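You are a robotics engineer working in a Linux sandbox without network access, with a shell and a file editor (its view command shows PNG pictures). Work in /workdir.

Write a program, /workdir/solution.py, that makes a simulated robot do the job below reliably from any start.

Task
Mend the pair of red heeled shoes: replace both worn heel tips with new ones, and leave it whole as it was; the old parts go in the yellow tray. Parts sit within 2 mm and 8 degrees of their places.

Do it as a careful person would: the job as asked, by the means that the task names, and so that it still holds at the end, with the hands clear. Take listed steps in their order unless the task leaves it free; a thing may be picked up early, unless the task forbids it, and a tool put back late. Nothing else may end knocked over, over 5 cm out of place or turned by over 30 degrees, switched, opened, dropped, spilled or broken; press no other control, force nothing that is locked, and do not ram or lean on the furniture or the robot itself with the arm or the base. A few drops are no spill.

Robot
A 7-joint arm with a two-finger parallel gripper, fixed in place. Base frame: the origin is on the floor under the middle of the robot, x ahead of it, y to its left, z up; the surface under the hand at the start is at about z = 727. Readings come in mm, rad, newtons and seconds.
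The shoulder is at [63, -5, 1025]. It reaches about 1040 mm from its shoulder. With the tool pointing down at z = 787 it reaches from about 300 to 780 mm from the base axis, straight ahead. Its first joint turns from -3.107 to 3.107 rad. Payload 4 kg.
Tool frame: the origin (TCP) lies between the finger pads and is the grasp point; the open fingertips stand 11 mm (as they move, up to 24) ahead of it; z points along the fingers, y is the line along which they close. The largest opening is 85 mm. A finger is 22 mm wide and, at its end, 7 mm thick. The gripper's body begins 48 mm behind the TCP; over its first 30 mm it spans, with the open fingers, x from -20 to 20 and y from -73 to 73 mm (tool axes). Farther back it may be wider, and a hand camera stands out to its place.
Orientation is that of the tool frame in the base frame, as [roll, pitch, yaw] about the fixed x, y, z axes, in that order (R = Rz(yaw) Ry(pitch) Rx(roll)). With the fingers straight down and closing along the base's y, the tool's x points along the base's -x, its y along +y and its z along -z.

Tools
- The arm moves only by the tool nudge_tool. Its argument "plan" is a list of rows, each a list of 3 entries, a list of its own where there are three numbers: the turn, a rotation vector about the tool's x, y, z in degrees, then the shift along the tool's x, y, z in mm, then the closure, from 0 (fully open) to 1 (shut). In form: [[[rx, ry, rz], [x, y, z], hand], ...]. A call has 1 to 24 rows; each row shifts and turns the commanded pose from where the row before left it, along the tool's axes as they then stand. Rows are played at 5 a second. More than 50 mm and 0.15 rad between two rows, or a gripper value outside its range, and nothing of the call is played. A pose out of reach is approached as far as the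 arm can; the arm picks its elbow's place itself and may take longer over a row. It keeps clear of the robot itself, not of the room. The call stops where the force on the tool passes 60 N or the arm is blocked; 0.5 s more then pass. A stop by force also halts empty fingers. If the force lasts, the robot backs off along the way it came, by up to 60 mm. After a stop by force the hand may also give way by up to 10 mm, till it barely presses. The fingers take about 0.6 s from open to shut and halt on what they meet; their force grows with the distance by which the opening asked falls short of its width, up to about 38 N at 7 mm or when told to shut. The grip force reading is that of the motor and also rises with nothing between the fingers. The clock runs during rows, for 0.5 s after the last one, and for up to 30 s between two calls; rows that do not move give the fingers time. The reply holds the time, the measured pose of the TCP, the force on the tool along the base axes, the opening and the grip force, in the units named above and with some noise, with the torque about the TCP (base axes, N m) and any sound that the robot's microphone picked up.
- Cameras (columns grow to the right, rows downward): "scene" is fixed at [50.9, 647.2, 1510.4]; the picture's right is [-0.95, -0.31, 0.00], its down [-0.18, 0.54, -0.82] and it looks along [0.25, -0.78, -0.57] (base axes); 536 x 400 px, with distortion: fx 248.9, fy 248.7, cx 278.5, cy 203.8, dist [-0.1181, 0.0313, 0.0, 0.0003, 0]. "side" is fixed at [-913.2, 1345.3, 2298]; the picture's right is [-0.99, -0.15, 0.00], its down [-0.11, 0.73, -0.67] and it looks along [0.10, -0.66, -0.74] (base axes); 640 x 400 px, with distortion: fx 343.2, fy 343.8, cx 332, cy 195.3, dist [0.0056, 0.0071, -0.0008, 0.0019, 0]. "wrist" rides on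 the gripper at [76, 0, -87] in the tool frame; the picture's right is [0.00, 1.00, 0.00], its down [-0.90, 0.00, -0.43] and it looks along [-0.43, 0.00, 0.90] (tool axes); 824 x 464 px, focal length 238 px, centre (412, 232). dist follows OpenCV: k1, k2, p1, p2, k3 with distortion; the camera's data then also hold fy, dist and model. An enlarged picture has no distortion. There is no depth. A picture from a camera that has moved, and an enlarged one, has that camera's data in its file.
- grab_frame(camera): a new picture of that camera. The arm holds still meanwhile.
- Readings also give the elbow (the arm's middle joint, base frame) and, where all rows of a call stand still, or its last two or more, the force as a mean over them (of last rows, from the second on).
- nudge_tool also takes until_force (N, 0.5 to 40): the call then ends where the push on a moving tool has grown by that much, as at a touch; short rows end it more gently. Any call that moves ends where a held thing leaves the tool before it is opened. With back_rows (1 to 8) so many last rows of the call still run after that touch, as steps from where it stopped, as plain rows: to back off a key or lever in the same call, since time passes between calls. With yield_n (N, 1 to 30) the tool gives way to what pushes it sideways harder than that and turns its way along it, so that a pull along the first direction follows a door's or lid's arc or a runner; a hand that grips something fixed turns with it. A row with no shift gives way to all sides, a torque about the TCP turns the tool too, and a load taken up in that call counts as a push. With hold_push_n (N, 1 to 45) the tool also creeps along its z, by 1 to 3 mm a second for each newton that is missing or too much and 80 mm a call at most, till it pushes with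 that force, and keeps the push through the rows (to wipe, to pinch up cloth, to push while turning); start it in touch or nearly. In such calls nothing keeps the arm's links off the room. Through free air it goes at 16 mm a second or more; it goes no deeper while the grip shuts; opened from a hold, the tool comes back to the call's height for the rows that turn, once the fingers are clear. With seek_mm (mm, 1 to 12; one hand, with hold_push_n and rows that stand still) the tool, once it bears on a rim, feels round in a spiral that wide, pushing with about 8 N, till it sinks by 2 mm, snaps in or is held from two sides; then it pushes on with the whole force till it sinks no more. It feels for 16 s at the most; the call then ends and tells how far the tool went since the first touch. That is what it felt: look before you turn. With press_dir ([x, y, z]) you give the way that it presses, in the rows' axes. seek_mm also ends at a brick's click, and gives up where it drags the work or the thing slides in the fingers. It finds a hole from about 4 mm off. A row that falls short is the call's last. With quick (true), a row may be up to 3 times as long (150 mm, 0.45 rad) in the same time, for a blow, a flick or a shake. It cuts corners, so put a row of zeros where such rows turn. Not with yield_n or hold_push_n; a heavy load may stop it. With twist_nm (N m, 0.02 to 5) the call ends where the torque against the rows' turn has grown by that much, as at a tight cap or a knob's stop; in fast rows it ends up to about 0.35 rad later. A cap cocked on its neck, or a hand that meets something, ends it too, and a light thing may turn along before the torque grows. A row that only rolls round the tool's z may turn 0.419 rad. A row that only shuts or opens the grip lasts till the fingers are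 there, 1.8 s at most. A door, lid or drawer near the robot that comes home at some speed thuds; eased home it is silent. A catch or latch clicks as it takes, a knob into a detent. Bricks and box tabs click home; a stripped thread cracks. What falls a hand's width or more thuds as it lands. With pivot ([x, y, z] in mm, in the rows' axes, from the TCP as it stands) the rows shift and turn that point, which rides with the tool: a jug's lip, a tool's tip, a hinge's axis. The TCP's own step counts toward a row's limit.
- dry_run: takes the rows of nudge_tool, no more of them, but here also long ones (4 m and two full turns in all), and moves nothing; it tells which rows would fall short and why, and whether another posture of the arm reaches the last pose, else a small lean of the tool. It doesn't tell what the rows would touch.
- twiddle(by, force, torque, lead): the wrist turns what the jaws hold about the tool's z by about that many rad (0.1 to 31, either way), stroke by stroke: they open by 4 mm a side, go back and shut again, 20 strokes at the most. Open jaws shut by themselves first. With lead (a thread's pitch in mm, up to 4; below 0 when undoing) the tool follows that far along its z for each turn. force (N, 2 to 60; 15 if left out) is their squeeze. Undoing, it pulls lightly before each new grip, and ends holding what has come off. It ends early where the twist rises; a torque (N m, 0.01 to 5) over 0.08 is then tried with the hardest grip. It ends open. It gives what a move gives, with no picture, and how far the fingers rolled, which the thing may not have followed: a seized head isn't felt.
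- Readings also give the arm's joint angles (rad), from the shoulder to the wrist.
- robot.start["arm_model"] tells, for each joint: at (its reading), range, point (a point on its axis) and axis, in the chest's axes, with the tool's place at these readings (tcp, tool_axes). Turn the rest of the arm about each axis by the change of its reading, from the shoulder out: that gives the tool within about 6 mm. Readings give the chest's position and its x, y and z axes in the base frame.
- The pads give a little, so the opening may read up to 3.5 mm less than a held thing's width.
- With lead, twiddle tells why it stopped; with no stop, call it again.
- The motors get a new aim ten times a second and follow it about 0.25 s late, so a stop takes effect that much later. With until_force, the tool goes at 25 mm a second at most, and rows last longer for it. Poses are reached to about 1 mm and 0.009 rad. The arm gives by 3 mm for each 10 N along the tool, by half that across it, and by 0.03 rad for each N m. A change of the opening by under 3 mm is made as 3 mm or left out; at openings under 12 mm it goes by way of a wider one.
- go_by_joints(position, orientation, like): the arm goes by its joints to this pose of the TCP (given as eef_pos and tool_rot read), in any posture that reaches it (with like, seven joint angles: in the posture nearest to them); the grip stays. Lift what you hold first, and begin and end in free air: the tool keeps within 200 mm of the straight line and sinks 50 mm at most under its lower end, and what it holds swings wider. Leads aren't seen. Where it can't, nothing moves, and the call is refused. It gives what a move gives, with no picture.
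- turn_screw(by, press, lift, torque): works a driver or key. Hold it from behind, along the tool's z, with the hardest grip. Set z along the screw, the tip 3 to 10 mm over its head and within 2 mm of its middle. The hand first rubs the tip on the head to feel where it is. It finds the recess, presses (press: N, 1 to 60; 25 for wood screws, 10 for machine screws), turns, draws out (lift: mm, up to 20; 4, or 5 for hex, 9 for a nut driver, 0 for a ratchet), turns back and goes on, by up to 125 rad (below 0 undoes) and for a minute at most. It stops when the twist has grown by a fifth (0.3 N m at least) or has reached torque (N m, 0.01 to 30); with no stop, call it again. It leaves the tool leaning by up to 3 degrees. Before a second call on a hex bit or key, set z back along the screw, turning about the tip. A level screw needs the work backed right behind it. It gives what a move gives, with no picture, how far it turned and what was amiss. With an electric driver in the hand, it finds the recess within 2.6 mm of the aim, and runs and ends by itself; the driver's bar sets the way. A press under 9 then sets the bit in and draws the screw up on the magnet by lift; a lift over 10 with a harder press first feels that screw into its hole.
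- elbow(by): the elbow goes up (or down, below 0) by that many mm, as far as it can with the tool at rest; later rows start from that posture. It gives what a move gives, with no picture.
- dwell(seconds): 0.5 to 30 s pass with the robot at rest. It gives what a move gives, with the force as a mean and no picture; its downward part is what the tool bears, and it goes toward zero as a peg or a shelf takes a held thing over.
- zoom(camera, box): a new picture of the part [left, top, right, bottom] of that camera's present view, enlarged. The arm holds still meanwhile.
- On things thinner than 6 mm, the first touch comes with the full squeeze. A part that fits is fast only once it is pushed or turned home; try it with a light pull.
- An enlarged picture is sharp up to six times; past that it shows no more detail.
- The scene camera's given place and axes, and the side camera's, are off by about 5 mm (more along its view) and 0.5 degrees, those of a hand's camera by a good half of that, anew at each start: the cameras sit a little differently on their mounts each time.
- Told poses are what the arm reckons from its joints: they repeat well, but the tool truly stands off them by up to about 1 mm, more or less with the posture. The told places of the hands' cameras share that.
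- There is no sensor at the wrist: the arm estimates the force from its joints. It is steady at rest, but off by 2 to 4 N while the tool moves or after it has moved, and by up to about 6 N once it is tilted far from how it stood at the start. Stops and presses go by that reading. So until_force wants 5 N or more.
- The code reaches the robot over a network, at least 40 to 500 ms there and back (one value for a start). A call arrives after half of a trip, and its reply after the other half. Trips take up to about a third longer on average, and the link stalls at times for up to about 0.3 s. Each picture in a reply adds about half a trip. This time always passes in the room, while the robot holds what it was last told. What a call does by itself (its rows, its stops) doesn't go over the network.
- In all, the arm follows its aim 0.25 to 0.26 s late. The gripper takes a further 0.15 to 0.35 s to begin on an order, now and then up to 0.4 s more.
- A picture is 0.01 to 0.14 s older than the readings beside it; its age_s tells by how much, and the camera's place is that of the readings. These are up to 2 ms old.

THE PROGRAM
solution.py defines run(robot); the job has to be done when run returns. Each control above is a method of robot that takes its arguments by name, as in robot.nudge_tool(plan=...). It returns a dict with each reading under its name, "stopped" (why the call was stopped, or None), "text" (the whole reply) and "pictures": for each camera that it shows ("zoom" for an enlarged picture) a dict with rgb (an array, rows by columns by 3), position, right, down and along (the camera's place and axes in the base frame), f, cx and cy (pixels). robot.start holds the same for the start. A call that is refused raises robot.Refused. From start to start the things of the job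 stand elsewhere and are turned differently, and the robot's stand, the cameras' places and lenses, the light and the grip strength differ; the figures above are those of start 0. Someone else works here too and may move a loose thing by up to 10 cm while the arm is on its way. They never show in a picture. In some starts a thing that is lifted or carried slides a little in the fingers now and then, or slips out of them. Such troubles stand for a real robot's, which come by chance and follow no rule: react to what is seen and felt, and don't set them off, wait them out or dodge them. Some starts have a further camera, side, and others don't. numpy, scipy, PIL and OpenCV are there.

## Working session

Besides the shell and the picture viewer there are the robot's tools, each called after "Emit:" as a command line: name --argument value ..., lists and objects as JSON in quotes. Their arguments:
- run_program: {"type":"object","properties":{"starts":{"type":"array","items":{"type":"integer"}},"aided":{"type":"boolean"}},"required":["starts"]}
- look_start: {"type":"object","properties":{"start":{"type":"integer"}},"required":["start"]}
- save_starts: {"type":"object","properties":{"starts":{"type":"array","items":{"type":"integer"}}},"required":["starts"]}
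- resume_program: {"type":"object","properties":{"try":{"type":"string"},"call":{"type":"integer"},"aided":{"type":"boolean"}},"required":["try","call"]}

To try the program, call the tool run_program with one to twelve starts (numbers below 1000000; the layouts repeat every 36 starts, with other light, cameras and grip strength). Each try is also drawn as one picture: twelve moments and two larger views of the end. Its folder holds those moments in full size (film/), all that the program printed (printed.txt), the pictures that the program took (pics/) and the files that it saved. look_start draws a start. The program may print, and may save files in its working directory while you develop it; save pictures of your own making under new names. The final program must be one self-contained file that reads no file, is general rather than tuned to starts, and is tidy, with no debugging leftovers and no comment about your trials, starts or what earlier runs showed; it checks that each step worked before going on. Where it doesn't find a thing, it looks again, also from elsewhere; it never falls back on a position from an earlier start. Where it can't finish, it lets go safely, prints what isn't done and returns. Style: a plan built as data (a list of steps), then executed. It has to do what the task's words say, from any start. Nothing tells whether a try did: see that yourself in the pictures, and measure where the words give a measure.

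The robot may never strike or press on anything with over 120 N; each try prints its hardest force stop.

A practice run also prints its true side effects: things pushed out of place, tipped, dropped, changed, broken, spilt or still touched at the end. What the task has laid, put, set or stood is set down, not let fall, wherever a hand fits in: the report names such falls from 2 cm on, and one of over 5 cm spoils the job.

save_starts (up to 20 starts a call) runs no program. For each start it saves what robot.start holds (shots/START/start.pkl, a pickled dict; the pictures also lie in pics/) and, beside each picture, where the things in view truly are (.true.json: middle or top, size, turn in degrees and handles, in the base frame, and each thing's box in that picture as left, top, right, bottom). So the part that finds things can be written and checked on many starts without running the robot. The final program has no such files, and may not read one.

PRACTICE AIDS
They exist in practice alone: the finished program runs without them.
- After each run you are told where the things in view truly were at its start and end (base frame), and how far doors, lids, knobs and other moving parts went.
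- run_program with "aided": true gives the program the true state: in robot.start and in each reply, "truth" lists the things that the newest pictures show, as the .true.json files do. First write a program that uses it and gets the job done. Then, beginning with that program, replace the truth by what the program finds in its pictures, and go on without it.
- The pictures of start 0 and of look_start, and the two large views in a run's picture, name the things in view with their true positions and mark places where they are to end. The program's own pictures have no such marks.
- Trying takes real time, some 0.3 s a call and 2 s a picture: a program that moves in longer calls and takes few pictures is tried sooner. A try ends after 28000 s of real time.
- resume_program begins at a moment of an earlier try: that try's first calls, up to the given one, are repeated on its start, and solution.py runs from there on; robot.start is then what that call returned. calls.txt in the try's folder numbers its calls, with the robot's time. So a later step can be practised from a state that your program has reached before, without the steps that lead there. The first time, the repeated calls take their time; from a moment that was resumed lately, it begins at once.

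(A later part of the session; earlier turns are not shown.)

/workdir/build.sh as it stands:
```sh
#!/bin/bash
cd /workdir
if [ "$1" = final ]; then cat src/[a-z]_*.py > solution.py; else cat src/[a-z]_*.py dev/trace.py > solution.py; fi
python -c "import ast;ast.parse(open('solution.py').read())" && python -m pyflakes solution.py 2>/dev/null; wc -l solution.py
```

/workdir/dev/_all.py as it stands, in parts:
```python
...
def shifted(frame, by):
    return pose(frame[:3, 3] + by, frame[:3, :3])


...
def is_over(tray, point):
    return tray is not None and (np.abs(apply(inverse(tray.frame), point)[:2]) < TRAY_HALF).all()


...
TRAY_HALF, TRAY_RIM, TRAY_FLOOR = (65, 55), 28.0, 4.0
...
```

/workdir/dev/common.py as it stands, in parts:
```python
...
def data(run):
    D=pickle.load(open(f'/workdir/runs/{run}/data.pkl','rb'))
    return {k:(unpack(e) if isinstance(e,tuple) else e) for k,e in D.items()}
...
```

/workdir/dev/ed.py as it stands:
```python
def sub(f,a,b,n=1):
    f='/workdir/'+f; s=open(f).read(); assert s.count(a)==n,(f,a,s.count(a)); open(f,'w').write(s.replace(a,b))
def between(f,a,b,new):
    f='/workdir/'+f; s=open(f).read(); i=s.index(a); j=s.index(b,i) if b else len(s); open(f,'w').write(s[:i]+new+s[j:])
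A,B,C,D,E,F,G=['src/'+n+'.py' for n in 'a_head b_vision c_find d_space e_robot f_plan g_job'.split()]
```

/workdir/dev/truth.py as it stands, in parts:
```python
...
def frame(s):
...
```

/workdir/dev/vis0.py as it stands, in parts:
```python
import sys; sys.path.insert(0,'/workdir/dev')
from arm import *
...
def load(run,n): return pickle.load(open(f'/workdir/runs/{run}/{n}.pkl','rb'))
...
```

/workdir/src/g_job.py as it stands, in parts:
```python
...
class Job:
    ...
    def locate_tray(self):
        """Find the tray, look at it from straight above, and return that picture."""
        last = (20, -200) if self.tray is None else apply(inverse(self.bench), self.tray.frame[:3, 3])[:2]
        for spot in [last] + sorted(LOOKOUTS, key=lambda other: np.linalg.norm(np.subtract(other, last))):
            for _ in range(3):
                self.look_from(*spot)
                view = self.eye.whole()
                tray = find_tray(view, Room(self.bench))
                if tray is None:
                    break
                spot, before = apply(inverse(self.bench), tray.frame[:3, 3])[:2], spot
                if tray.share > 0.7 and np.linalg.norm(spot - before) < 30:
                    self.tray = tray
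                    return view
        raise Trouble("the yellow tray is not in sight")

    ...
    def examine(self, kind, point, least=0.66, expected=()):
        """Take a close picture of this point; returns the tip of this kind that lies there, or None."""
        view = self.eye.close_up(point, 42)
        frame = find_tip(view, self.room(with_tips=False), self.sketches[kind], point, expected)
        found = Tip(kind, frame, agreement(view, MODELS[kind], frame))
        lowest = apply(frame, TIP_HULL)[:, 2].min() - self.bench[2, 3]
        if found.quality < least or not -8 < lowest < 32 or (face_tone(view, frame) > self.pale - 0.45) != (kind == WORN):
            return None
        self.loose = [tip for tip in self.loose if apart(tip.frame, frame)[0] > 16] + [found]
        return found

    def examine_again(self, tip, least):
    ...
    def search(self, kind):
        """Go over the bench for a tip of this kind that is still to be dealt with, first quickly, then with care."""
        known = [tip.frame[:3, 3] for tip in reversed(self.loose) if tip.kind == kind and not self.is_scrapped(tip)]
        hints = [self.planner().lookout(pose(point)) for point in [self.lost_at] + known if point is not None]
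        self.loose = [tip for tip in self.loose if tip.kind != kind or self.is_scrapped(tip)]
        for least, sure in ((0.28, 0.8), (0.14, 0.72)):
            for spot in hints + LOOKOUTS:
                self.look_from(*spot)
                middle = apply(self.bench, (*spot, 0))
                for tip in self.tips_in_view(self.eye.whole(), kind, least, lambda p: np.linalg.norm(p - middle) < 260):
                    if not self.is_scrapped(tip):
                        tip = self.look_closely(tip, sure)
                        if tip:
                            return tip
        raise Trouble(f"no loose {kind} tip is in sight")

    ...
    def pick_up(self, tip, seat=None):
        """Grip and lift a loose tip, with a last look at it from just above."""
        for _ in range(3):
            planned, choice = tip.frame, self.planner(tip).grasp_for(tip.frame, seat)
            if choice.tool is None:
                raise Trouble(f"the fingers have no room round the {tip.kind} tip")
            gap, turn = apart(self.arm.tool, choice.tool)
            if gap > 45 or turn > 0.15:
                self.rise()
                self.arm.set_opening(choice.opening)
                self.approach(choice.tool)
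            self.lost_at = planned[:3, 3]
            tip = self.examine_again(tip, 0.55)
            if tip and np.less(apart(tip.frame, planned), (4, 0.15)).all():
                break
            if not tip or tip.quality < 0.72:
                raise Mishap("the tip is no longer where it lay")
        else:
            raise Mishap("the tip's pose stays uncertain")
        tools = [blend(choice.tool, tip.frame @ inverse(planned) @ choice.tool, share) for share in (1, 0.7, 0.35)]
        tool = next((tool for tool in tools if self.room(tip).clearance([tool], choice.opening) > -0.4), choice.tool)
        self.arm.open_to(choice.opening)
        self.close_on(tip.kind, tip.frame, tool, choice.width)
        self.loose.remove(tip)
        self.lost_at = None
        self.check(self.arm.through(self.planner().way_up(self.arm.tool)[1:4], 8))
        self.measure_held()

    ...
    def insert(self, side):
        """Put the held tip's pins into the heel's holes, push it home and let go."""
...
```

View /workdir/runs/026_start2/film.png

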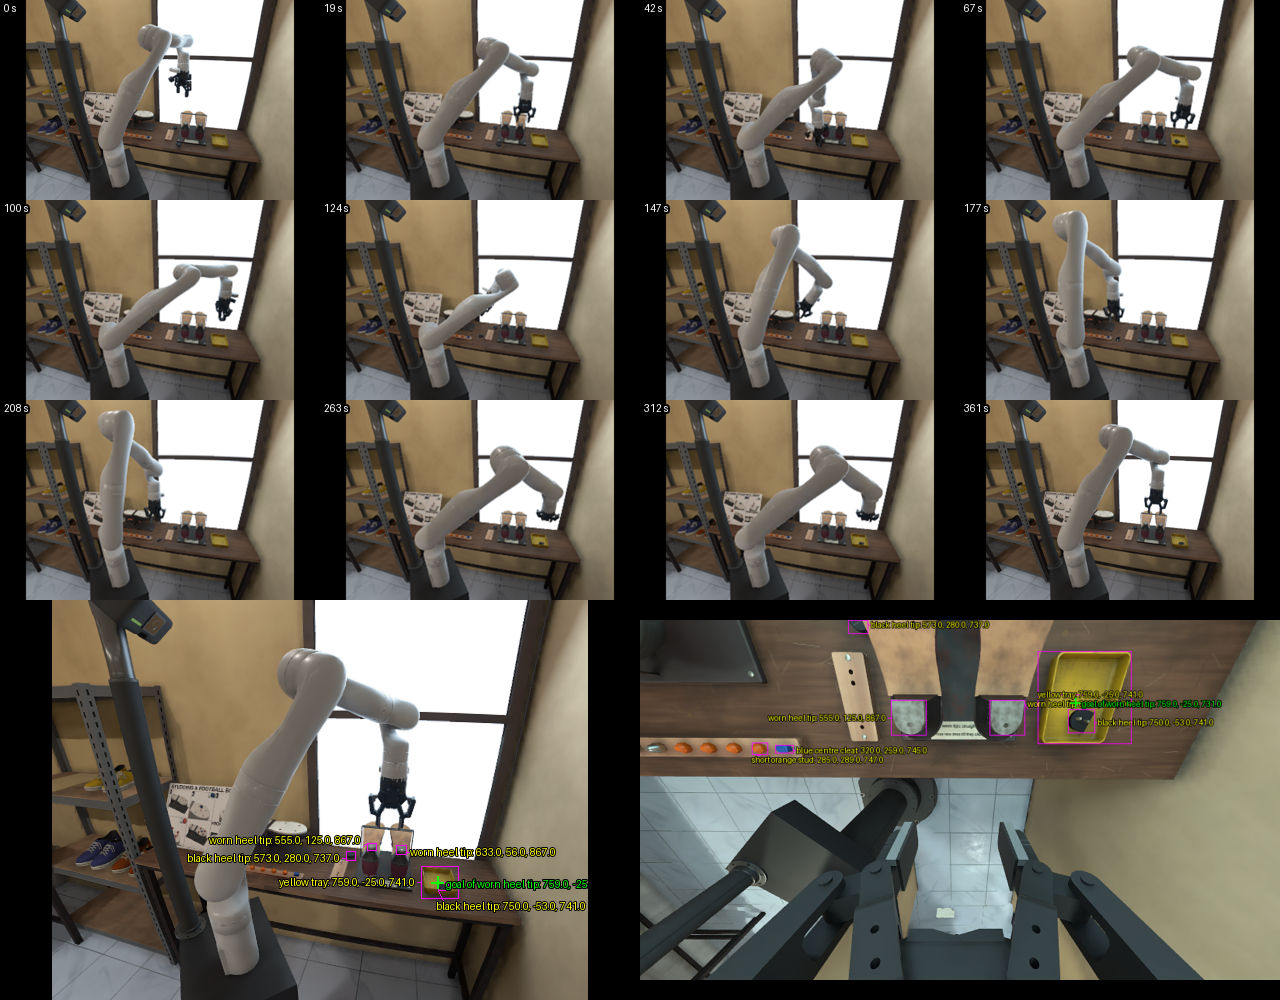

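```bash
cd /workdir/dev && cat > /tmp/e2.py <<'EOF'
import sys; sys.path.insert(0,'/workdir/dev')
from ed import *
sub(G,"""        for _ in range(3):
            planned, choice""","""        for slack in (1, 1.6, 2.5):
            planned, choice""")
sub(G,"(4, 0.15)).all():","(4 * slack, 0.15 * slack)).all():")
sub(G,"""            return None
        self.loose = [tip for tip in self.loose if apart""","""            return None
        sunk = max(TRAY_FLOOR * is_over(self.tray, frame[:3, 3]) - 0.5 - lowest, 0)
        found.frame = shifted(frame, sunk * (view.eye - frame[:3, 3]) / (view.eye[2] - frame[2, 3]))
        self.loose = [tip for tip in self.loose if apart""")
EOF
python /tmp/e2.py && cd .. && ./build.sh && ./lg 026_start16 DROP | grep -B14 -A6 "Trying again" | cut -c1-150; ls runs/025_start12/pics | head -20
```

```text
1782 solution.py
 35 57.5 DROP <[ 23.2 164.6 93.5] [171. 29. 37.]>
 36 59.5 search new
 40 65.4 find_tip <[133.3 167. 19.5] [ 0. 2. 59.]> agree 0.63 tone 4.44
 40 65.4 examine new [124. 166. 14.] -> None
 41 65.4 find_tip <[ 58.5 128.9 18.7] [ 90. 0. -91.]> agree 0.59 tone 4.29
 41 65.4 examine new [ 62. 124. 14.] -> None
 44 69.3 find_tip <[133.5 166.4 17.5] [ 0. 0. 59.]> agree 0.93 tone 4.40
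 46 72.4 find_tip <[133.1 167. 19.5] [ 0. 0. 59.]> agree 0.95 tone 4.39
 48 72.4 find_tip <[ 57.7 127.5 16.1] [-90. -0. 88.]> agree 0.71 tone 3.91
 48 72.4 grasp_for 0.12 46.00 <[135.7 171.3 35.3] [-180. 5. 59.]> [ 5. 0. 15.8] lean 5 yaw 0 0.1s
 48 72.4 approach <[135.7 171.3 35.3] [-180. 5. 59.]>
 53 83.1 find_tip <[120.3 166.3 16.6] [ 91. -76. -5.]> agree 0.37 tone 4.28
 53 83.1 examine new [133.1 167. 15. ] 0.55 (<[133.1 167. 19.5] [ 0. 0. 59.]>) -> None
## Trying again: the tip is no longer where it lay.
 53 83.1 search new
 59 92.3 find_tip <[ 57.5 127.3 16.2] [-90. -0. 88.]> agree 0.70 tone 3.91
 61 95.5 find_tip <[ 58.2 128.2 22.2] [-90. -0. 88.]> agree 0.73 tone 4.26
 61 95.5 examine new [ 62. 127.2 16.2] 0.80 (<[ 57.5 127.3 16.2] [-90. -0. 88.]>) -> None
 62 95.5 find_tip <[187.7 148.5 14.2] [-73. -88. -16.]> agree 0.14 tone 3.56
 62 95.5 examine new [184. 154. 14.] -> None
--
275 519.1 held [ 4.5 -0. 28.1] [-173.5 1.7 -45.4] w 32.4
279 527.6 search new
282 529.9 find_tip <[ -1.9 242. -1.2] [180. 0. -23.]> agree 0.96 tone 4.24
283 529.9 find_tip <[ -1.9 242. -1.2] [-180. -0. -23.]> agree 0.95 tone 4.15
284 529.9 grasp_for 22.89 46.00 <[ -7.9 244.5 26.5] [180. 38. 157.]> [ -6.5 0. -27.7] lean 142 yaw -0 0.6s
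284 529.9 approach <[ -7.9 244.5 26.5] [180. 38. 157.]>
288 543.5 find_tip <[ 0. 241.3 0. ] [180. -0. -23.]> agree 0.83 tone 4.40
292 550.9 held [12.2 -0. 26.3] [ -0.3 142.6 0.1] w 32.4
294 552.9 find_held moved (1.64, 0.02) agree 0.88
294 552.9 held [11.4 -0. 27.8] [ -0.3 143.5 0.1] w 32.4
294 552.9 lay_aside <[ 0. 52. 149.8] [0. 0. 0.]>
294 552.9 place_on_bench 17.74 44.40 <[-13.3 258.1 28.9] [-180. -47. -54.]> 2.5s
294 552.9 approach <[-13.3 258.1 28.9] [-180. -47. -54.]>
295 558.7 ! stopped in row 10: the held thing left the tool; the commanded pose is now the measured on ['heard: thud'] F [0.8 0.9 0.2] w 0.0 <[ -6.5 2
## Trying again: a new tip slipped out of the fingers.
295 558.7 search new
300 568.1 find_tip <[ 56.7 218.1 -2.5] [-180. -0. -27.]> agree 0.89 tone 4.33
302 571.2 find_tip <[ 56.5 218.4 -1.4] [180. 0. -27.]> agree 0.91 tone 4.22
304 571.2 find_tip <[ 58.2 127.7 13.1] [ 90. -1. -92.]> agree 0.70 tone 4.30
304 571.2 grasp_for 26.83 45.97 <[ 55.2 215.8 26.2] [-180. -30. 63.]> [ 0. 2.9 -27.5] lean 150 yaw 90 1.0s
304 571.2 approach <[ 55.2 215.8 26.2] [-180. -30. 63.]>
000_scene.json
000_scene.png
000_side.json
000_side.png
000_wrist.json
000_wrist.png
005_zoom.json
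005_zoom.png
006_wrist.json
006_wrist.png
007_zoom.json
007_zoom.png
009_zoom.json
009_zoom.png
010_zoom.json
010_zoom.png
013_zoom.json
013_zoom.png
014_zoom.json
014_zoom.png
```

```bash
cd /workdir && ./lg 026_start16 DROP | sed -n 15,90p | cut -c1-150; cat dev/common.py | head -60
```

```text
 53 83.1 search new
 59 92.3 find_tip <[ 57.5 127.3 16.2] [-90. -0. 88.]> agree 0.70 tone 3.91
 61 95.5 find_tip <[ 58.2 128.2 22.2] [-90. -0. 88.]> agree 0.73 tone 4.26
 61 95.5 examine new [ 62. 127.2 16.2] 0.80 (<[ 57.5 127.3 16.2] [-90. -0. 88.]>) -> None
 62 95.5 find_tip <[187.7 148.5 14.2] [-73. -88. -16.]> agree 0.14 tone 3.56
 62 95.5 examine new [184. 154. 14.] -> None
 64 95.5 find_tip <[ 57.9 128.8 14.7] [-91. -3. 87.]> agree 0.74 tone 4.30
 65 95.5 find_tip <[ 58.2 128.2 21.9] [-90. -0. 88.]> agree 0.71 tone 4.22
 65 95.5 examine new [ 62.4 128.6 14.8] 0.80 (<[ 57.9 128.8 14.7] [-91. -3. 87.]>) -> None
 68 101.2 find_tip <[ 58.1 128.7 16.5] [ 90. -0. -92.]> agree 0.71 tone 4.30
 70 104.3 find_tip <[ 57.3 128.8 16. ] [ 88. -8. -92.]> agree 0.78 tone 4.22
 70 104.3 examine new [ 62.6 128.5 16.5] 0.80 (<[ 58.1 128.7 16.5] [ 90. -0. -92.]>) -> None
 75 110.3 find_tip <[ 57.6 128.4 16.2] [-91. 5. 89.]> agree 0.69 tone 4.12
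 77 113.4 find_tip <[ 57.5 128.7 15.7] [ 87. -8. -92.]> agree 0.72 tone 4.31
 77 113.4 examine new [ 62.1 128.3 16.3] 0.80 (<[ 57.6 128.4 16.2] [-91. 5. 89.]>) -> None
 78 113.4 find_tip <[188.8 144.2 10. ] [168. -15. 74.]> agree 0.15 tone 3.81
 78 113.4 examine new [184. 154. 14.] -> None
 95 145.3 find_tip <[177.9 154.2 13.9] [-89. -0. 67.]> agree 0.95 tone 3.82
 97 148.7 find_tip <[177.6 155.5 12.9] [-89. 1. 67.]> agree 0.91 tone 4.27
 98 148.7 grasp_for 11.21 46.00 <[164.2 161.6 26.6] [178. -54. -22.]> [ 0. -13.4 15. ] lean 35 yaw -90 0.1s
 98 148.7 approach <[164.2 161.6 26.6] [178. -54. -22.]>
103 160.2 find_tip <[187. 151.1 13.8] [91. 0. 67.]> agree 0.84 tone 3.50
103 160.2 grasp_for 14.20 46.83 <[180. 156.2 32.8] [-179. 22. 135.]> [ 1.8 19. -8.8] lean 111 yaw 57 16.5s
104 181.5 approach <[180. 156.2 32.8] [-179. 22. 135.]>
110 194.0 find_tip <[179.2 154.4 16.2] [-90. 0. 67.]> agree 0.90 tone 3.22
110 194.0 grasp_for 11.43 46.00 <[165.5 160.4 29.6] [180. -55. -23.]> [ 0. -13.4 15. ] lean 35 yaw -90 0.1s
111 198.1 approach <[165.5 160.4 29.6] [180. -55. -23.]>
117 211.0 find_tip <[178.6 154.9 13.8] [-89. 0. 67.]> agree 0.90 tone 3.52
120 216.8 held [-2.4 -0. 20.3] [-27.7 -27.2 86.9] w 32.4
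122 218.9 find_held moved (1.16, 0.03) agree 0.80
122 218.9 held [-1.6 -0.2 19.4] [-26.7 -28.7 86. ] w 32.4
122 218.9 approach <[ 32.5 275.7 85.9] [-154. -5. -9.]>
126 230.3 DROP <[ 32.5 275.7 85.9] [-154. -5. -9.]>
127 232.1 search new
131 237.2 find_tip <[ 69.3 224.9 -2.1] [-180. 0. -12.]> agree 0.92 tone 4.24
133 240.1 find_tip <[ 69. 225.5 -1.3] [-180. 0. -12.]> agree 0.96 tone 4.26
135 240.1 find_tip <[ 58.3 128.2 18.8] [-90. 0. 87.]> agree 0.66 tone 4.22
135 240.1 grasp_for 24.76 45.97 <[ 68.4 222.7 26.2] [-180. -30. 78.]> [ 0. 2.9 -27.5] lean 150 yaw 90 9.9s
135 240.1 approach <[ 68.4 222.7 26.2] [-180. -30. 78.]>
139 260.6 find_tip <[ 70.5 224.7 -0.6] [-180. -0. -12.]> agree 0.95 tone 4.09
142 266.4 held [-10.9 -0.1 25.9] [ 110.3 -110.4 -29.5] w 32.4
144 268.9 find_held moved (1.77, 0.19) agree 0.87
144 268.9 held [-12.4 -0. 26.8] [ 103.5 -103.3 -37.8] w 32.4
144 268.9 lay_aside <[ 0. 52. 149.8] [0. 0. 0.]>
144 268.9 place_on_bench 13.56 44.40 <[-79.4 250.2 25.8] [-180. 52. 156.]> 1.3s
147 279.0 find_held moved (5.44, 0.09) agree 0.87
147 279.0 held [-17.6 0.1 25.4] [ 107.6 -106. -33.9] w 32.4
151 287.6 search new
155 295.0 find_tip <[-59.8 238.8 14.5] [89. 0. 68.]> agree 0.87 tone 4.21
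157 297.8 find_tip <[-59.7 238.6 16.4] [90. 0. 69.]> agree 0.81 tone 4.14
158 297.8 grasp_for 10.20 45.97 <[-60.6 239. 34.4] [180. 30. -21.]> [ 0. 18.1 -1. ] lean 60 yaw -90 0.0s
158 297.8 approach <[-60.6 239. 34.4] [180. 30. -21.]>
161 304.2 find_tip <[-59.3 239.2 16.7] [90. -0. 69.]> agree 0.90 tone 3.80
164 310.7 held [10.1 -0.1 15.2] [46.9 46.8 80.6] w 32.4
166 312.8 find_held moved (0.74, 0.03) agree 0.90
166 312.8 held [10.7 -0.1 14.8] [49. 46.9 80. ] w 32.4
166 312.8 lay_aside <[ 0. 52. 149.8] [0. 0. 0.]>
166 312.8 place_on_bench 2.04 44.40 <[-75. 242.5 28.6] [179. -27. -23.]> 0.2s
168 317.4 find_held moved (0.18, 0.01) agree 0.92
168 317.4 held [10.7 -0. 14.7] [48.5 46.7 80.3] w 32.4
172 326.1 search new
173 328.7 ELBOW 93.2630430965819 [1.306, 0.534, 0.805, 1.745, 0.072, 0.815, -1.164]
176 331.1 find_tip <[-61.8 236.1 16.2] [36. 1. 66.]> agree 0.94 tone 4.29
177 331.1 find_tip <[-61.9 236.1 15.8] [35. 1. 67.]> agree 0.94 tone 4.35
178 331.1 grasp_for 0.67 46.00 <[-55. 233.3 29.9] [179. 30. -24.]> [ 0. 2. 15.8] lean 5 yaw -90 0.0s
178 331.1 approach <[-55. 233.3 29.9] [179. 30. -24.]>
181 339.3 find_tip <[-61.6 236.9 17. ] [35. 0. 66.]> agree 0.92 tone 3.99
184 345.1 held [ 0.7 -0.1 16.1] [ 4.2 3.9 90. ] w 32.4
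186 347.2 find_held moved (0.30, 0.02) agree 0.85
186 347.2 held [ 0.6 -0.1 16.4] [ 5.4 4.4 90.1] w 32.4
186 347.2 approach <[ 27.1 -268.9 105. ] [-172. -19. -47.]>
190 359.4 DROP <[ 27.1 -268.9 105. ] [-172. -19. -47.]>
191 361.2 search new
195 366.9 find_tip <[ 69.4 -305.9 16.6] [ 0. 56. -174.]> agree 0.83 tone 3.97
197 369.8 find_tip <[ 69.2 -305.7 17.1] [ 1. 56. -174.]> agree 0.79 tone 4.01
197 369.8 examine new [ 73.2 -305.5 14. ] 0.80 (<[ 69.4 -305.9 16.6] [ 0. 56. -174.]>) -> None
import pickle, glob, sys, os, time, json
from PIL import Image
src=''.join(open(f).read() for f in sorted(glob.glob('/workdir/src/[a-z]_*.py')))
open('/workdir/dev/_all.py','w').write(src)
exec(compile(src,'/workdir/dev/_all.py','exec'))
np.set_printoptions(precision=2, suppress=True, linewidth=200)
def load(run,n): return pickle.load(open(f'/workdir/runs/{run}/{n}.pkl','rb'))
def pic(r):
    p=r['pictures']; return p.get('zoom') or p.get('wrist')
CAM=pose([75.98,-.87,-86.15],rot(rotvec(np.array([[0,1,0],[-.9026,0,-.4304],[-.4304,0,.9026]]).T)))
def draw(view,model,frame,im=None,col=None):
    im=view.rgb.copy() if im is None else im
    rows=model(apply(inverse(frame),view.eye))
    for u,r in zip(view.project(apply(frame,rows[:,:3])),rows):
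        if np.abs(u).max()<5000: cv2.circle(im,(int(u[0]*16),int(u[1]*16)),16,col or [(255,0,0),(0,255,255),(255,255,0),(0,255,0)][int(r[7])],-1,cv2.LINE_AA,4)
    return im
def show(ims,nc,name='a',k=1):
    h=max(i.shape[0] for i in ims); w=max(i.shape[1] for i in ims)
    M=np.zeros((h*((len(ims)+nc-1)//nc),w*nc,3),np.uint8)
    for i,im in enumerate(ims): M[(i//nc)*h:(i//nc)*h+im.shape[0],(i%nc)*w:(i%nc)*w+im.shape[1]]=im
    if k!=1: M=cv2.resize(M,None,fx=k,fy=k,interpolation=cv2.INTER_AREA)
    Image.fromarray(M).save(f'/workdir/v/{name}.png')
def fmt(T): return f'{T[:3,3]} rpy {Rotation.from_matrix(T[:3,:3]).as_euler("xyz",degrees=True)}'
def unpack(e):
    F,f,c,png=e; v=View(dict(position=F[:3,3],right=F[:3,0],down=F[:3,1],along=F[:3,2],f=f,cx=c[0]+.5,cy=c[1]+.5,rgb=cv2.imdecode(png,1))); return v
def data(run):
    D=pickle.load(open(f'/workdir/runs/{run}/data.pkl','rb'))
    return {k:(unpack(e) if isinstance(e,tuple) else e) for k,e in D.items()}
def wire(view,F,boxes,im=None,col=(0,255,0)):
    im=(255*(view.rgb/255.)**.7).astype('u1') if im is None else im
    for b in boxes:
        C=np.array(list(itertools.product(b[0:2],b[2:4],b[4:6])),float)
        for i in range(8):
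            for k in (1,2,4):
                if not i&k:
                    P=apply(F,np.linspace(C[i],C[i|k],30)); P=P[(P-view.eye)@view.frame[:3,2]>20]
                    if len(P)>1: cv2.polylines(im,[(view.project(P)*16).astype('i4')],False,col,1,cv2.LINE_AA,4)
    return im
def rundata(run):
    D=pickle.load(open(f'/workdir/runs/{run}/data.pkl','rb')); V={}
    for k,e in D['views'].items():
        v=unpack(e[:4]); v.tool,v.width,v.args=e[4:]; V[k]=v
    D['views']=V; return D
def bright(im,g=.6): return (255*(im/255.)**g).astype('u1')
```

```bash
cd /workdir && python - <<'EOF'
import pickle,cv2,numpy as np
d=pickle.load(open('runs/026_start16/data.pkl','rb'))
ims=[cv2.resize(cv2.imdecode(d['views'][k][3],1)[...,::-1],(618,348)) for k in (46,53,59,61)]
cv2.imwrite('/tmp/v.png',np.vstack([np.hstack(ims[:2]),np.hstack(ims[2:])]))
EOF
```

```text
(no output)
```

View /tmp/v.png

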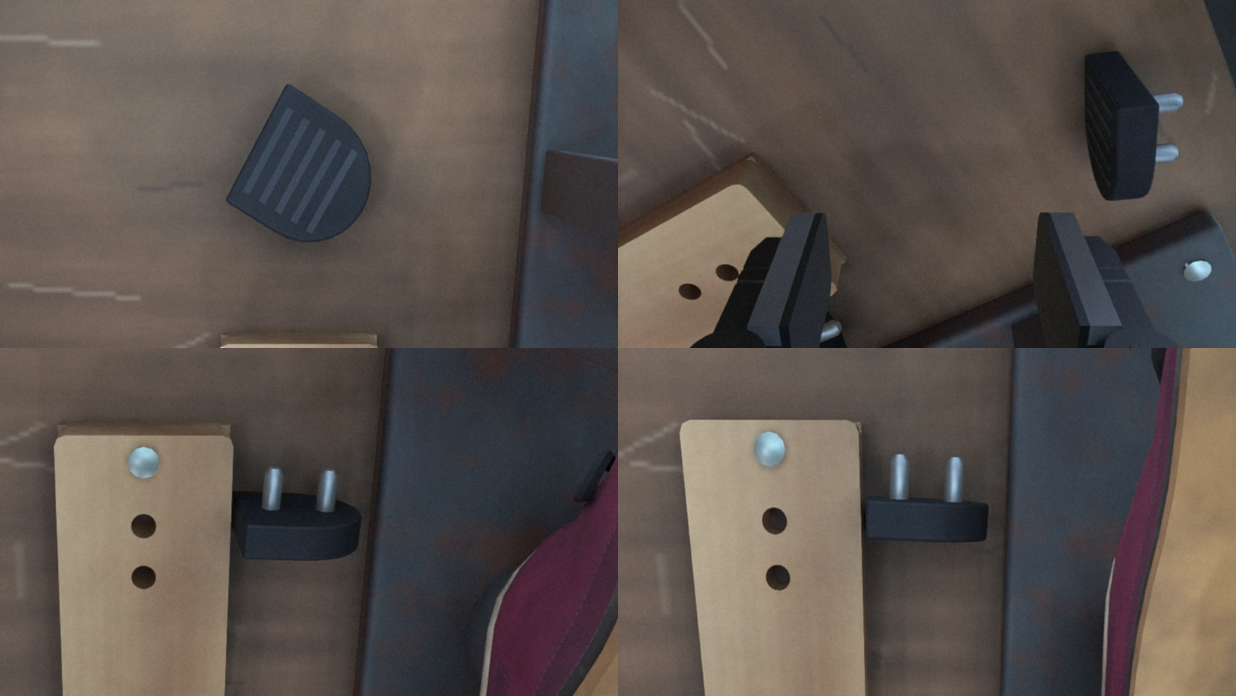

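```bash
cd /workdir/dev && python - <<'EOF'
from ed import *
sub(G,"((0.28, 0.8), (0.14, 0.72))","((0.28, 0.77), (0.14, 0.66))")
EOF
cd .. && ./build.sh
```

```text
1782 solution.py
```

Emit:
run_program --starts '[36,37,38,39,40,41,42,43,44,45,46,47]'

```text
start 36: the program ran to its end; ended at 162 s after 111 calls; force stops 0; side effects: none; picture: runs/027_start36/film.png
truly, at the start (base frame, mm): black heel tip middle [481.0, 397.0, 737.0], turned -137.0 degrees; black heel tip middle [561.0, 347.0, 736.0], turned -11.0 degrees; worn heel tip middle [490.0, 86.0, 867.0], turned 3.0 degrees; worn heel tip middle [485.0, 190.0, 867.0], turned 3.0 degrees; scrap top [520.0, -60.0, 731.0], turned -87.0 degrees; yellow tray middle [520.0, -60.0, 741.0], turned -87.0 degrees
truly, at the end (base frame, mm): black heel tip middle [504.0, -191.0, 737.0], turned 0.0 degrees; black heel tip middle [485.0, 190.0, 867.0], turned 3.0 degrees; worn heel tip middle [548.0, -60.0, 741.0], turned 3.0 degrees; worn heel tip middle [488.0, -63.0, 741.0], turned 3.0 degrees; scrap top [520.0, -60.0, 731.0], turned -87.0 degrees; yellow tray middle [520.0, -60.0, 741.0], turned -87.0 degrees; blue centre cleat middle [416.0, 452.0, 745.0], turned -87.0 degrees; short orange stud middle [414.0, 498.0, 747.0], turned -87.0 degrees
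Trying again: the heel is not bare.
Not done: fit a new tip on the right heel (the worn tip is still on the heel).

start 37: the program ran to its end; ended at 257 s after 135 calls; force stops 0; side effects: none; picture: runs/027_start37/film.png
truly, at the start (base frame, mm): black heel tip middle [630.0, 77.0, 733.0], turned 178.0 degrees; black heel tip middle [541.0, 39.0, 733.0], turned 76.0 degrees; worn heel tip middle [599.0, -112.0, 863.0], turned -2.0 degrees; worn heel tip middle [602.0, -8.0, 863.0], turned -2.0 degrees; scrap top [616.0, -261.0, 727.0], turned -92.0 degrees
truly, at the end (base frame, mm): black heel tip middle [599.0, -112.0, 863.0], turned -2.0 degrees; black heel tip middle [602.0, -8.0, 863.0], turned -2.0 degrees; worn heel tip middle [642.0, -261.0, 738.0], turned -2.0 degrees; worn heel tip middle [585.0, -260.0, 738.0], turned -2.0 degrees; scrap top [616.0, -261.0, 727.0], turned -92.0 degrees; yellow tray middle [616.0, -261.0, 737.0], turned -92.0 degrees; blue centre cleat middle [556.0, 258.0, 742.0], turned -92.0 degrees; short orange stud middle [558.0, 304.0, 743.0], turned -92.0 degrees
Both heels have new tips, and the worn ones are in the yellow tray.

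start 38: the program ran to its end; ended at 201 s after 117 calls; force stops 0; side effects: none; picture: runs/027_start38/film.png
truly, at the start (base frame, mm): black heel tip middle [480.0, 88.0, 737.0], turned 178.0 degrees; black heel tip middle [573.0, 280.0, 737.0], turned 69.0 degrees; worn heel tip middle [633.0, 56.0, 867.0], turned 49.0 degrees; worn heel tip middle [555.0, 125.0, 867.0], turned 49.0 degrees; scrap top [759.0, -25.0, 731.0], turned -41.0 degrees
truly, at the end (base frame, mm): black heel tip middle [555.0, 125.0, 867.0], turned 49.0 degrees; black heel tip middle [633.0, 57.0, 867.0], turned 48.0 degrees; worn heel tip middle [784.0, -9.0, 741.0], turned 138.0 degrees; worn heel tip middle [736.0, -51.0, 741.0], turned 49.0 degrees; scrap top [759.0, -25.0, 731.0], turned -41.0 degrees; yellow tray middle [759.0, -25.0, 741.0], turned -41.0 degrees; blue centre cleat middle [320.0, 259.0, 745.0], turned -41.0 degrees; short orange stud middle [285.0, 289.0, 747.0], turned -41.0 degrees
Both heels have new tips, and the worn ones are in the yellow tray.

start 39: the program ran to its end; ended at 171 s after 114 calls; force stops 0; side effects: none; picture: runs/027_start39/film.png
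truly, at the start (base frame, mm): black heel tip middle [564.0, 191.0, 749.0], turned -35.0 degrees; black heel tip middle [488.0, -30.0, 749.0], turned 34.0 degrees; worn heel tip middle [551.0, -122.0, 878.0], turned -6.0 degrees; worn heel tip middle [561.0, -19.0, 878.0], turned -6.0 degrees; scrap top [559.0, -272.0, 743.0], turned -96.0 degrees; yellow tray middle [559.0, -272.0, 753.0], turned -96.0 degrees
truly, at the end (base frame, mm): black heel tip middle [562.0, -19.0, 879.0], turned -5.0 degrees; black heel tip middle [552.0, -122.0, 878.0], turned -6.0 degrees; worn heel tip middle [587.0, -273.0, 753.0], turned -6.0 degrees; worn heel tip middle [528.0, -267.0, 753.0], turned -6.0 degrees; scrap top [559.0, -272.0, 743.0], turned -96.0 degrees; yellow tray middle [559.0, -272.0, 753.0], turned -96.0 degrees; blue centre cleat middle [531.0, 251.0, 757.0], turned -96.0 degrees; short orange stud middle [536.0, 296.0, 759.0], turned -96.0 degrees
Both heels have new tips, and the worn ones are in the yellow tray.

start 40: the program ran to its end; ended at 200 s after 131 calls; force stops 0; side effects: none; picture: runs/027_start40/film.png
truly, at the start (base frame, mm): black heel tip middle [521.0, 230.0, 747.0], turned -103.0 degrees; black heel tip middle [683.0, 213.0, 747.0], turned 51.0 degrees; worn heel tip middle [538.0, -81.0, 877.0], turned -3.0 degrees; worn heel tip middle [544.0, 23.0, 877.0], turned -3.0 degrees; scrap top [553.0, -230.0, 741.0], turned -93.0 degrees; yellow tray middle [553.0, -230.0, 751.0], turned -93.0 degrees
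truly, at the end (base frame, mm): black heel tip middle [538.0, -81.0, 877.0], turned -3.0 degrees; black heel tip middle [544.0, 23.0, 877.0], turned -3.0 degrees; worn heel tip middle [582.0, -231.0, 751.0], turned -3.0 degrees; worn heel tip middle [522.0, -227.0, 751.0], turned -3.0 degrees; scrap top [553.0, -230.0, 741.0], turned -93.0 degrees; yellow tray middle [553.0, -230.0, 751.0], turned -93.0 degrees; blue centre cleat middle [503.0, 291.0, 756.0], turned -93.0 degrees; short orange stud middle [505.0, 337.0, 757.0], turned -93.0 degrees
Trying again: the worn tip did not come off in the fingers.
Both heels have new tips, and the worn ones are in the yellow tray.

start 41: the program ran to its end; ended at 166 s after 114 calls; force stops 0; side effects: none; picture: runs/027_start41/film.png
truly, at the start (base frame, mm): black heel tip middle [495.0, -114.0, 733.0], turned 5.0 degrees; black heel tip middle [462.0, -173.0, 733.0], turned 109.0 degrees; worn heel tip middle [422.0, -299.0, 862.0], turned -47.0 degrees; worn heel tip middle [498.0, -227.0, 862.0], turned -47.0 degrees; scrap top [330.0, -416.0, 726.0], turned -137.0 degrees
truly, at the end (base frame, mm): black heel tip middle [423.0, -299.0, 862.0], turned -47.0 degrees; black heel tip middle [498.0, -227.0, 862.0], turned -47.0 degrees; worn heel tip middle [346.0, -433.0, 737.0], turned -47.0 degrees; worn heel tip middle [307.0, -392.0, 737.0], turned -47.0 degrees; scrap top [330.0, -416.0, 726.0], turned -137.0 degrees; yellow tray middle [330.0, -416.0, 736.0], turned -137.0 degrees; blue centre cleat middle [653.0, -5.0, 741.0], turned -137.0 degrees; short orange stud middle [686.0, 27.0, 742.0], turned -137.0 degrees
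Both heels have new tips, and the worn ones are in the yellow tray.

start 42: the program ran to its end; ended at 253 s after 125 calls; force stops 0; side effects: none; picture: runs/027_start42/film.png
truly, at the start (base frame, mm): black heel tip middle [569.0, -138.0, 735.0], turned -128.0 degrees; black heel tip middle [627.0, 99.0, 735.0], turned -24.0 degrees; worn heel tip middle [668.0, -126.0, 865.0], turned 39.0 degrees; worn heel tip middle [602.0, -45.0, 865.0], turned 39.0 degrees; scrap top [778.0, -227.0, 729.0], turned -51.0 degrees; blue centre cleat middle [392.0, 126.0, 744.0], turned -51.0 degrees; short orange stud middle [363.0, 161.0, 745.0], turned -51.0 degrees; short orange stud middle [334.0, 197.0, 745.0], turned -51.0 degrees; short orange stud middle [305.0, 233.0, 745.0], turned -51.0 degrees; short orange stud middle [276.0, 269.0, 745.0], turned -51.0 degrees
truly, at the end (base frame, mm): black heel tip middle [668.0, -126.0, 866.0], turned 39.0 degrees; black heel tip middle [603.0, -45.0, 865.0], turned 39.0 degrees; worn heel tip middle [798.0, -207.0, 738.0], turned 39.0 degrees; worn heel tip middle [750.0, -247.0, 738.0], turned -51.0 degrees; scrap top [778.0, -227.0, 729.0], turned -51.0 degrees; yellow tray middle [778.0, -227.0, 739.0], turned -51.0 degrees; blue centre cleat middle [392.0, 126.0, 744.0], turned -51.0 degrees; short orange stud middle [363.0, 161.0, 745.0], turned -51.0 degrees
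Both heels have new tips, and the worn ones are in the yellow tray.

start 43: the program ran to its end; ended at 200 s after 116 calls; force stops 0; side effects: none; picture: runs/027_start43/film.png
truly, at the start (base frame, mm): black heel tip middle [558.0, 312.0, 750.0], turned -23.0 degrees; black heel tip middle [635.0, 374.0, 750.0], turned -176.0 degrees; worn heel tip middle [573.0, 30.0, 879.0], turned 5.0 degrees; worn heel tip middle [564.0, 133.0, 879.0], turned 5.0 degrees; scrap top [608.0, -116.0, 743.0], turned -85.0 degrees; blue centre cleat middle [485.0, 392.0, 758.0], turned -85.0 degrees
truly, at the end (base frame, mm): black heel tip middle [573.0, 30.0, 879.0], turned 5.0 degrees; black heel tip middle [564.0, 133.0, 879.0], turned 5.0 degrees; worn heel tip middle [635.0, -114.0, 754.0], turned 5.0 degrees; worn heel tip middle [577.0, -118.0, 754.0], turned 5.0 degrees; scrap top [608.0, -116.0, 743.0], turned -85.0 degrees; yellow tray middle [608.0, -116.0, 753.0], turned -85.0 degrees; blue centre cleat middle [485.0, 392.0, 758.0], turned -85.0 degrees; short orange stud middle [481.0, 438.0, 759.0], turned -85.0 degrees
Both heels have new tips, and the worn ones are in the yellow tray.

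start 44: the program ran to its end; ended at 276 s after 133 calls; force stops 0; side effects: none; picture: runs/027_start44/film.png
truly, at the start (base frame, mm): black heel tip middle [392.0, 434.0, 732.0], turned -72.0 degrees; black heel tip middle [275.0, 533.0, 732.0], turned -100.0 degrees; worn heel tip middle [488.0, 288.0, 862.0], turned 45.0 degrees; worn heel tip middle [415.0, 362.0, 862.0], turned 45.0 degrees; scrap top [607.0, 198.0, 726.0], turned -45.0 degrees; blue centre cleat middle [189.0, 512.0, 740.0], turned -45.0 degrees; short orange stud middle [157.0, 544.0, 742.0], turned -45.0 degrees; short orange stud middle [125.0, 577.0, 742.0], turned -45.0 degrees; short orange stud middle [92.0, 610.0, 742.0], turned -45.0 degrees
truly, at the end (base frame, mm): black heel tip middle [415.0, 362.0, 862.0], turned 45.0 degrees; black heel tip middle [488.0, 288.0, 862.0], turned 45.0 degrees; worn heel tip middle [624.0, 213.0, 736.0], turned 44.0 degrees; worn heel tip middle [582.0, 173.0, 736.0], turned 45.0 degrees; scrap top [607.0, 198.0, 726.0], turned -45.0 degrees; yellow tray middle [607.0, 198.0, 736.0], turned -45.0 degrees; blue centre cleat middle [189.0, 512.0, 740.0], turned -45.0 degrees; short orange stud middle [157.0, 544.0, 742.0], turned -45.0 degrees
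Both heels have new tips, and the worn ones are in the yellow tray.

start 45: the program ran to its end; ended at 190 s after 116 calls; force stops 0; side effects: none; picture: runs/027_start45/film.png
truly, at the start (base frame, mm): black heel tip middle [206.0, 376.0, 733.0], turned -26.0 degrees; black heel tip middle [159.0, 600.0, 733.0], turned 111.0 degrees; worn heel tip middle [357.0, 352.0, 862.0], turned 51.0 degrees; worn heel tip middle [277.0, 418.0, 862.0], turned 51.0 degrees; scrap top [485.0, 276.0, 726.0], turned -39.0 degrees; yellow tray middle [485.0, 276.0, 736.0], turned -39.0 degrees
truly, at the end (base frame, mm): black heel tip middle [277.0, 419.0, 862.0], turned 50.0 degrees; black heel tip middle [357.0, 353.0, 862.0], turned 51.0 degrees; worn heel tip middle [500.0, 295.0, 737.0], turned 51.0 degrees; worn heel tip middle [462.0, 248.0, 737.0], turned 50.0 degrees; scrap top [485.0, 276.0, 726.0], turned -39.0 degrees; yellow tray middle [485.0, 276.0, 736.0], turned -39.0 degrees; blue centre cleat middle [37.0, 544.0, 741.0], turned -39.0 degrees; short orange stud middle [1.0, 573.0, 742.0], turned -39.0 degrees
Both heels have new tips, and the worn ones are in the yellow tray.

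start 46: the program ran to its end; ended at 357 s after 210 calls; force stops 0; side effects: none; picture: runs/027_start46/film.png
truly, at the start (base frame, mm): black heel tip middle [495.0, 87.0, 737.0], turned -102.0 degrees; black heel tip middle [589.0, 222.0, 739.0], turned 80.0 degrees; worn heel tip middle [555.0, 51.0, 868.0], turned -1.0 degrees; worn heel tip middle [557.0, 155.0, 868.0], turned -1.0 degrees; scrap top [574.0, -98.0, 732.0], turned -91.0 degrees
truly, at the end (base frame, mm): black heel tip middle [46.0, -182.0, 56.0], turned -106.0 degrees; black heel tip middle [557.0, 155.0, 868.0], turned -1.0 degrees; worn heel tip middle [605.0, -99.0, 742.0], turned -1.0 degrees; worn heel tip middle [543.0, -97.0, 742.0], turned -1.0 degrees; scrap top [574.0, -98.0, 732.0], turned -91.0 degrees; yellow tray middle [574.0, -98.0, 742.0], turned -91.0 degrees; blue centre cleat middle [506.0, 421.0, 747.0], turned -91.0 degrees; short orange stud middle [507.0, 467.0, 748.0], turned -91.0 degrees
Trying again: a new tip slipped out of the fingers.
Not done: fit a new tip on the right heel (no loose new tip is in sight).

start 47: the program ran to its end; ended at 297 s after 169 calls; force stops 0; side effects: ht tip1 on the floor; picture: runs/027_start47/film.png
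truly, at the start (base frame, mm): black heel tip middle [576.0, 321.0, 745.0], turned -58.0 degrees; black heel tip middle [600.0, 109.0, 746.0], turned -155.0 degrees; worn heel tip middle [662.0, 93.0, 875.0], turned 6.0 degrees; worn heel tip middle [652.0, 196.0, 875.0], turned 6.0 degrees; scrap top [699.0, -52.0, 740.0], turned -84.0 degrees; blue centre cleat middle [570.0, 454.0, 754.0], turned -84.0 degrees; short orange stud middle [566.0, 500.0, 756.0], turned -84.0 degrees
truly, at the end (base frame, mm): black heel tip middle [652.0, 196.0, 875.0], turned 6.0 degrees; black heel tip middle [794.0, -227.0, 23.0], turned -147.0 degrees; worn heel tip middle [727.0, -49.0, 750.0], turned 6.0 degrees; worn heel tip middle [668.0, -56.0, 750.0], turned 6.0 degrees; scrap top [699.0, -52.0, 740.0], turned -84.0 degrees; yellow tray middle [699.0, -52.0, 750.0], turned -84.0 degrees; blue centre cleat middle [570.0, 454.0, 754.0], turned -84.0 degrees; short orange stud middle [566.0, 500.0, 756.0], turned -84.0 degrees
Trying again: the fingers did not close on the tip.
Trying again: it found no way there; nothing moved.
Trying again: it found no way there; nothing moved.
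Trying again: it found no way there; nothing moved.
Trying again: it found no way there; nothing moved.
Trying again: it found no way there; nothing moved.
Trying again: it found no way there; nothing moved.
Trying again: it found no way there; nothing moved.
Trying again: it found no way there; nothing moved.
Trying again: it found no way there; nothing moved.
Trying again: it found no way there; nothing moved.
Trying again: it found no way there; nothing moved.
Trying again: it found no way there; nothing moved.
Trying again: it found no way there; nothing moved.
Trying again: it found no way there; nothing moved.
Trying again: it found no way there; nothing moved.
Trying again: it found no way there; nothing moved.
Trying again: it found no way there; nothing moved.
Trying again: it found no way there; nothing moved.
Trying again: it found no way there; nothing moved.
Trying again: it found no way there; nothing moved.
Trying again: it found no way there; nothing moved.
Trying again: it found no way there; nothing moved.
Trying again: it found no way there; nothing moved.
Not done: fit a new tip on the right heel (it found no way there; nothing moved).
Not done: see that the worn tips are still in the tray (it found no way there; nothing moved).
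Not done: let go of anything that is still held (it found no way there; nothing moved).
```

```bash
cd /workdir && ./sm 027; echo ==36; ./lg 027_start36 "fit_new_tip -1" | head -40; echo ==40; ./lg 027_start40 remove_worn | grep -B12 -A3 Trying
```

```text
36 snap 1 thud 0 press 0 lay 1 stretch 0 elbow 0 short 0 maxF 22.8 z ['149.4'] misfit 0.01 held []
37 snap 2 thud 0 press 0 lay 1 stretch 0 elbow 0 short 0 maxF 23.3 z ['150.2', '149.7'] misfit 0.01 held []
38 snap 2 thud 0 press 0 lay 0 stretch 0 elbow 0 short 0 maxF 20.0 z ['149.6', '149.7'] misfit 0.08 held []
39 snap 2 thud 0 press 0 lay 0 stretch 0 elbow 0 short 0 maxF 23.6 z ['150.1', '150.'] misfit 0.01 held []
40 snap 2 thud 0 press 0 lay 0 stretch 0 elbow 0 short 0 maxF 20.6 z ['149.7', '149.7'] misfit 0.01 held [('5.64', '0.08', '0.83')]
41 snap 2 thud 0 press 0 lay 0 stretch 0 elbow 0 short 0 maxF 26.8 z ['149.', '148.8'] misfit 0.03 held []
42 snap 2 thud 0 press 0 lay 0 stretch 0 elbow 2 short 0 maxF 19.7 z ['149.3', '150.3'] misfit 0.00 held []
43 snap 2 thud 0 press 0 lay 0 stretch 0 elbow 0 short 0 maxF 22.5 z ['149.', '149.4'] misfit 0.03 held []
44 snap 2 thud 0 press 0 lay 1 stretch 0 elbow 0 short 0 maxF 19.9 z ['150.', '149.9'] misfit 0.01 held [('6.95', '0.51', '0.51'), ('5.21', '0.62', '0.48')]
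45 snap 2 thud 0 press 0 lay 0 stretch 0 elbow 1 short 0 maxF 21.1 z ['149.3', '149.7'] misfit 0.03 held []
46 snap 1 thud 2 press 0 lay 0 stretch 0 elbow 0 short 0 maxF 24.1 z ['149.1'] misfit 0.01 held []
47 snap 1 thud 4 press 0 lay 23 stretch 24 elbow 0 short 0 maxF 16.1 z ['149.4'] misfit 0.01 held []
==36
 85 119.7 fit_new_tip -1
 85 119.7 search new
 88 121.7 find_tip <[ 6.6 258.2 19.3] [ -3. 2. -140.]> agree 0.96 tone 4.31
 89 121.7 find_tip <[ 6.7 258.1 19.4] [ -3. 2. -140.]> agree 0.96 tone 4.35
 90 121.7 grasp_for 0.01 46.00 <[ 6.8 257.2 35.7] [-178. 3. -50.]> [ 0. -0. 15.9] lean 0 yaw 90 0.0s
 90 121.7 approach <[ 6.8 257.2 35.7] [-178. 3. -50.]>
 93 127.8 find_tip <[ 6.5 258.5 19.8] [ 0. 0. -139.]> agree 0.94 tone 4.25
 96 132.8 held [-0.5 0.1 16.2] [ -0.3 -0.1 -90. ] w 32.3
 98 134.6 find_held moved (0.20, 0.02) agree 0.85
 98 134.6 held [-0.3 0. 16.3] [ -0.8 1. -89.9] w 32.3
 98 134.6 insert -1
101 142.0 read_heel -1 -> (worn, <[ 0. -52. 149.8] [0. 0. 0.]>)
## Trying again: the heel is not bare.
101 142.0 fit_new_tip -1
101 142.0 lay_aside
101 142.0 place_on_bench 1.63 44.30 <[ -0.1 -330. 37.8] [180. -1. 87.]> 1.6s
103 148.8 find_held moved (3.02, 0.01) agree 0.86
103 148.8 held [-0.2 0. 19.3] [ -0.6 0.4 -89.9] w 32.3
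109 158.6 tray <[ 22. -200. 0.] [0. 0. 0.]> 1.0 0.47197938
110 158.6 find_tip <[ 49.6 -199.8 23. ] [-0. 0. -0.]> agree 0.95 tone 5.10
110 158.6 count_in_tray 1 -> 1
110 158.6 empty_hand
110 158.6 clear_hand
## Not done: fit a new tip on the right heel (the worn tip is still on the heel).
==40
 31 43.0 held [-2.4 -0.1 15.2] [ 0.2 -6.5 -0.1] w 33.9
 37 52.6 tray <[ 22. -200. 0.] [0. 0. 0.]> 1.0 0.37159348
 38 52.6 find_tip <[ -9. -199.6 19.6] [ 0. 0. -0.]> agree 0.96 tone 4.85
 38 52.6 count_in_tray 1 -> 1
 38 52.6 remove_worn_tip -1
 38 52.6 pull_off -1
 38 52.6 grasp_to_pull 0.00 46.00 <[ 3. -52. 165.7] [180. 0. 0.]> [ 3. 0. 15.9] lean 0 yaw 0 0.0s
 38 52.6 approach <[ 3. -52. 165.7] [180. 0. 0.]>
 43 62.9 held [-3. -0. 16.6] [-0.1 -0.1 0. ] w 33.9
 47 67.0 ! stopped in row 1: the held thing left the tool; the commanded pose is now the measured one [] F [1.2 0.9 0.3] w 0.0 <[ 3.9 -52. 182. ] [-180. -0. 
 48 67.9 TUG False peak 19.3 dist 488 [0.0, 0.56, 0.26, 1.59, -0.17, 1.02, 0.26]
 52 73.2 read_heel -1 -> (worn, <[ 0. -52. 149.8] [0. 0. 0.]>)
## Trying again: the worn tip did not come off in the fingers.
 52 73.2 remove_worn_tip -1
 52 73.2 pull_off -1
 52 73.2 grasp_to_pull 0.00 46.00 <[ 3. -52. 165.7] [180. 0. 0.]> [ 3. 0. 15.9] lean 0 yaw 0 0.0s
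```

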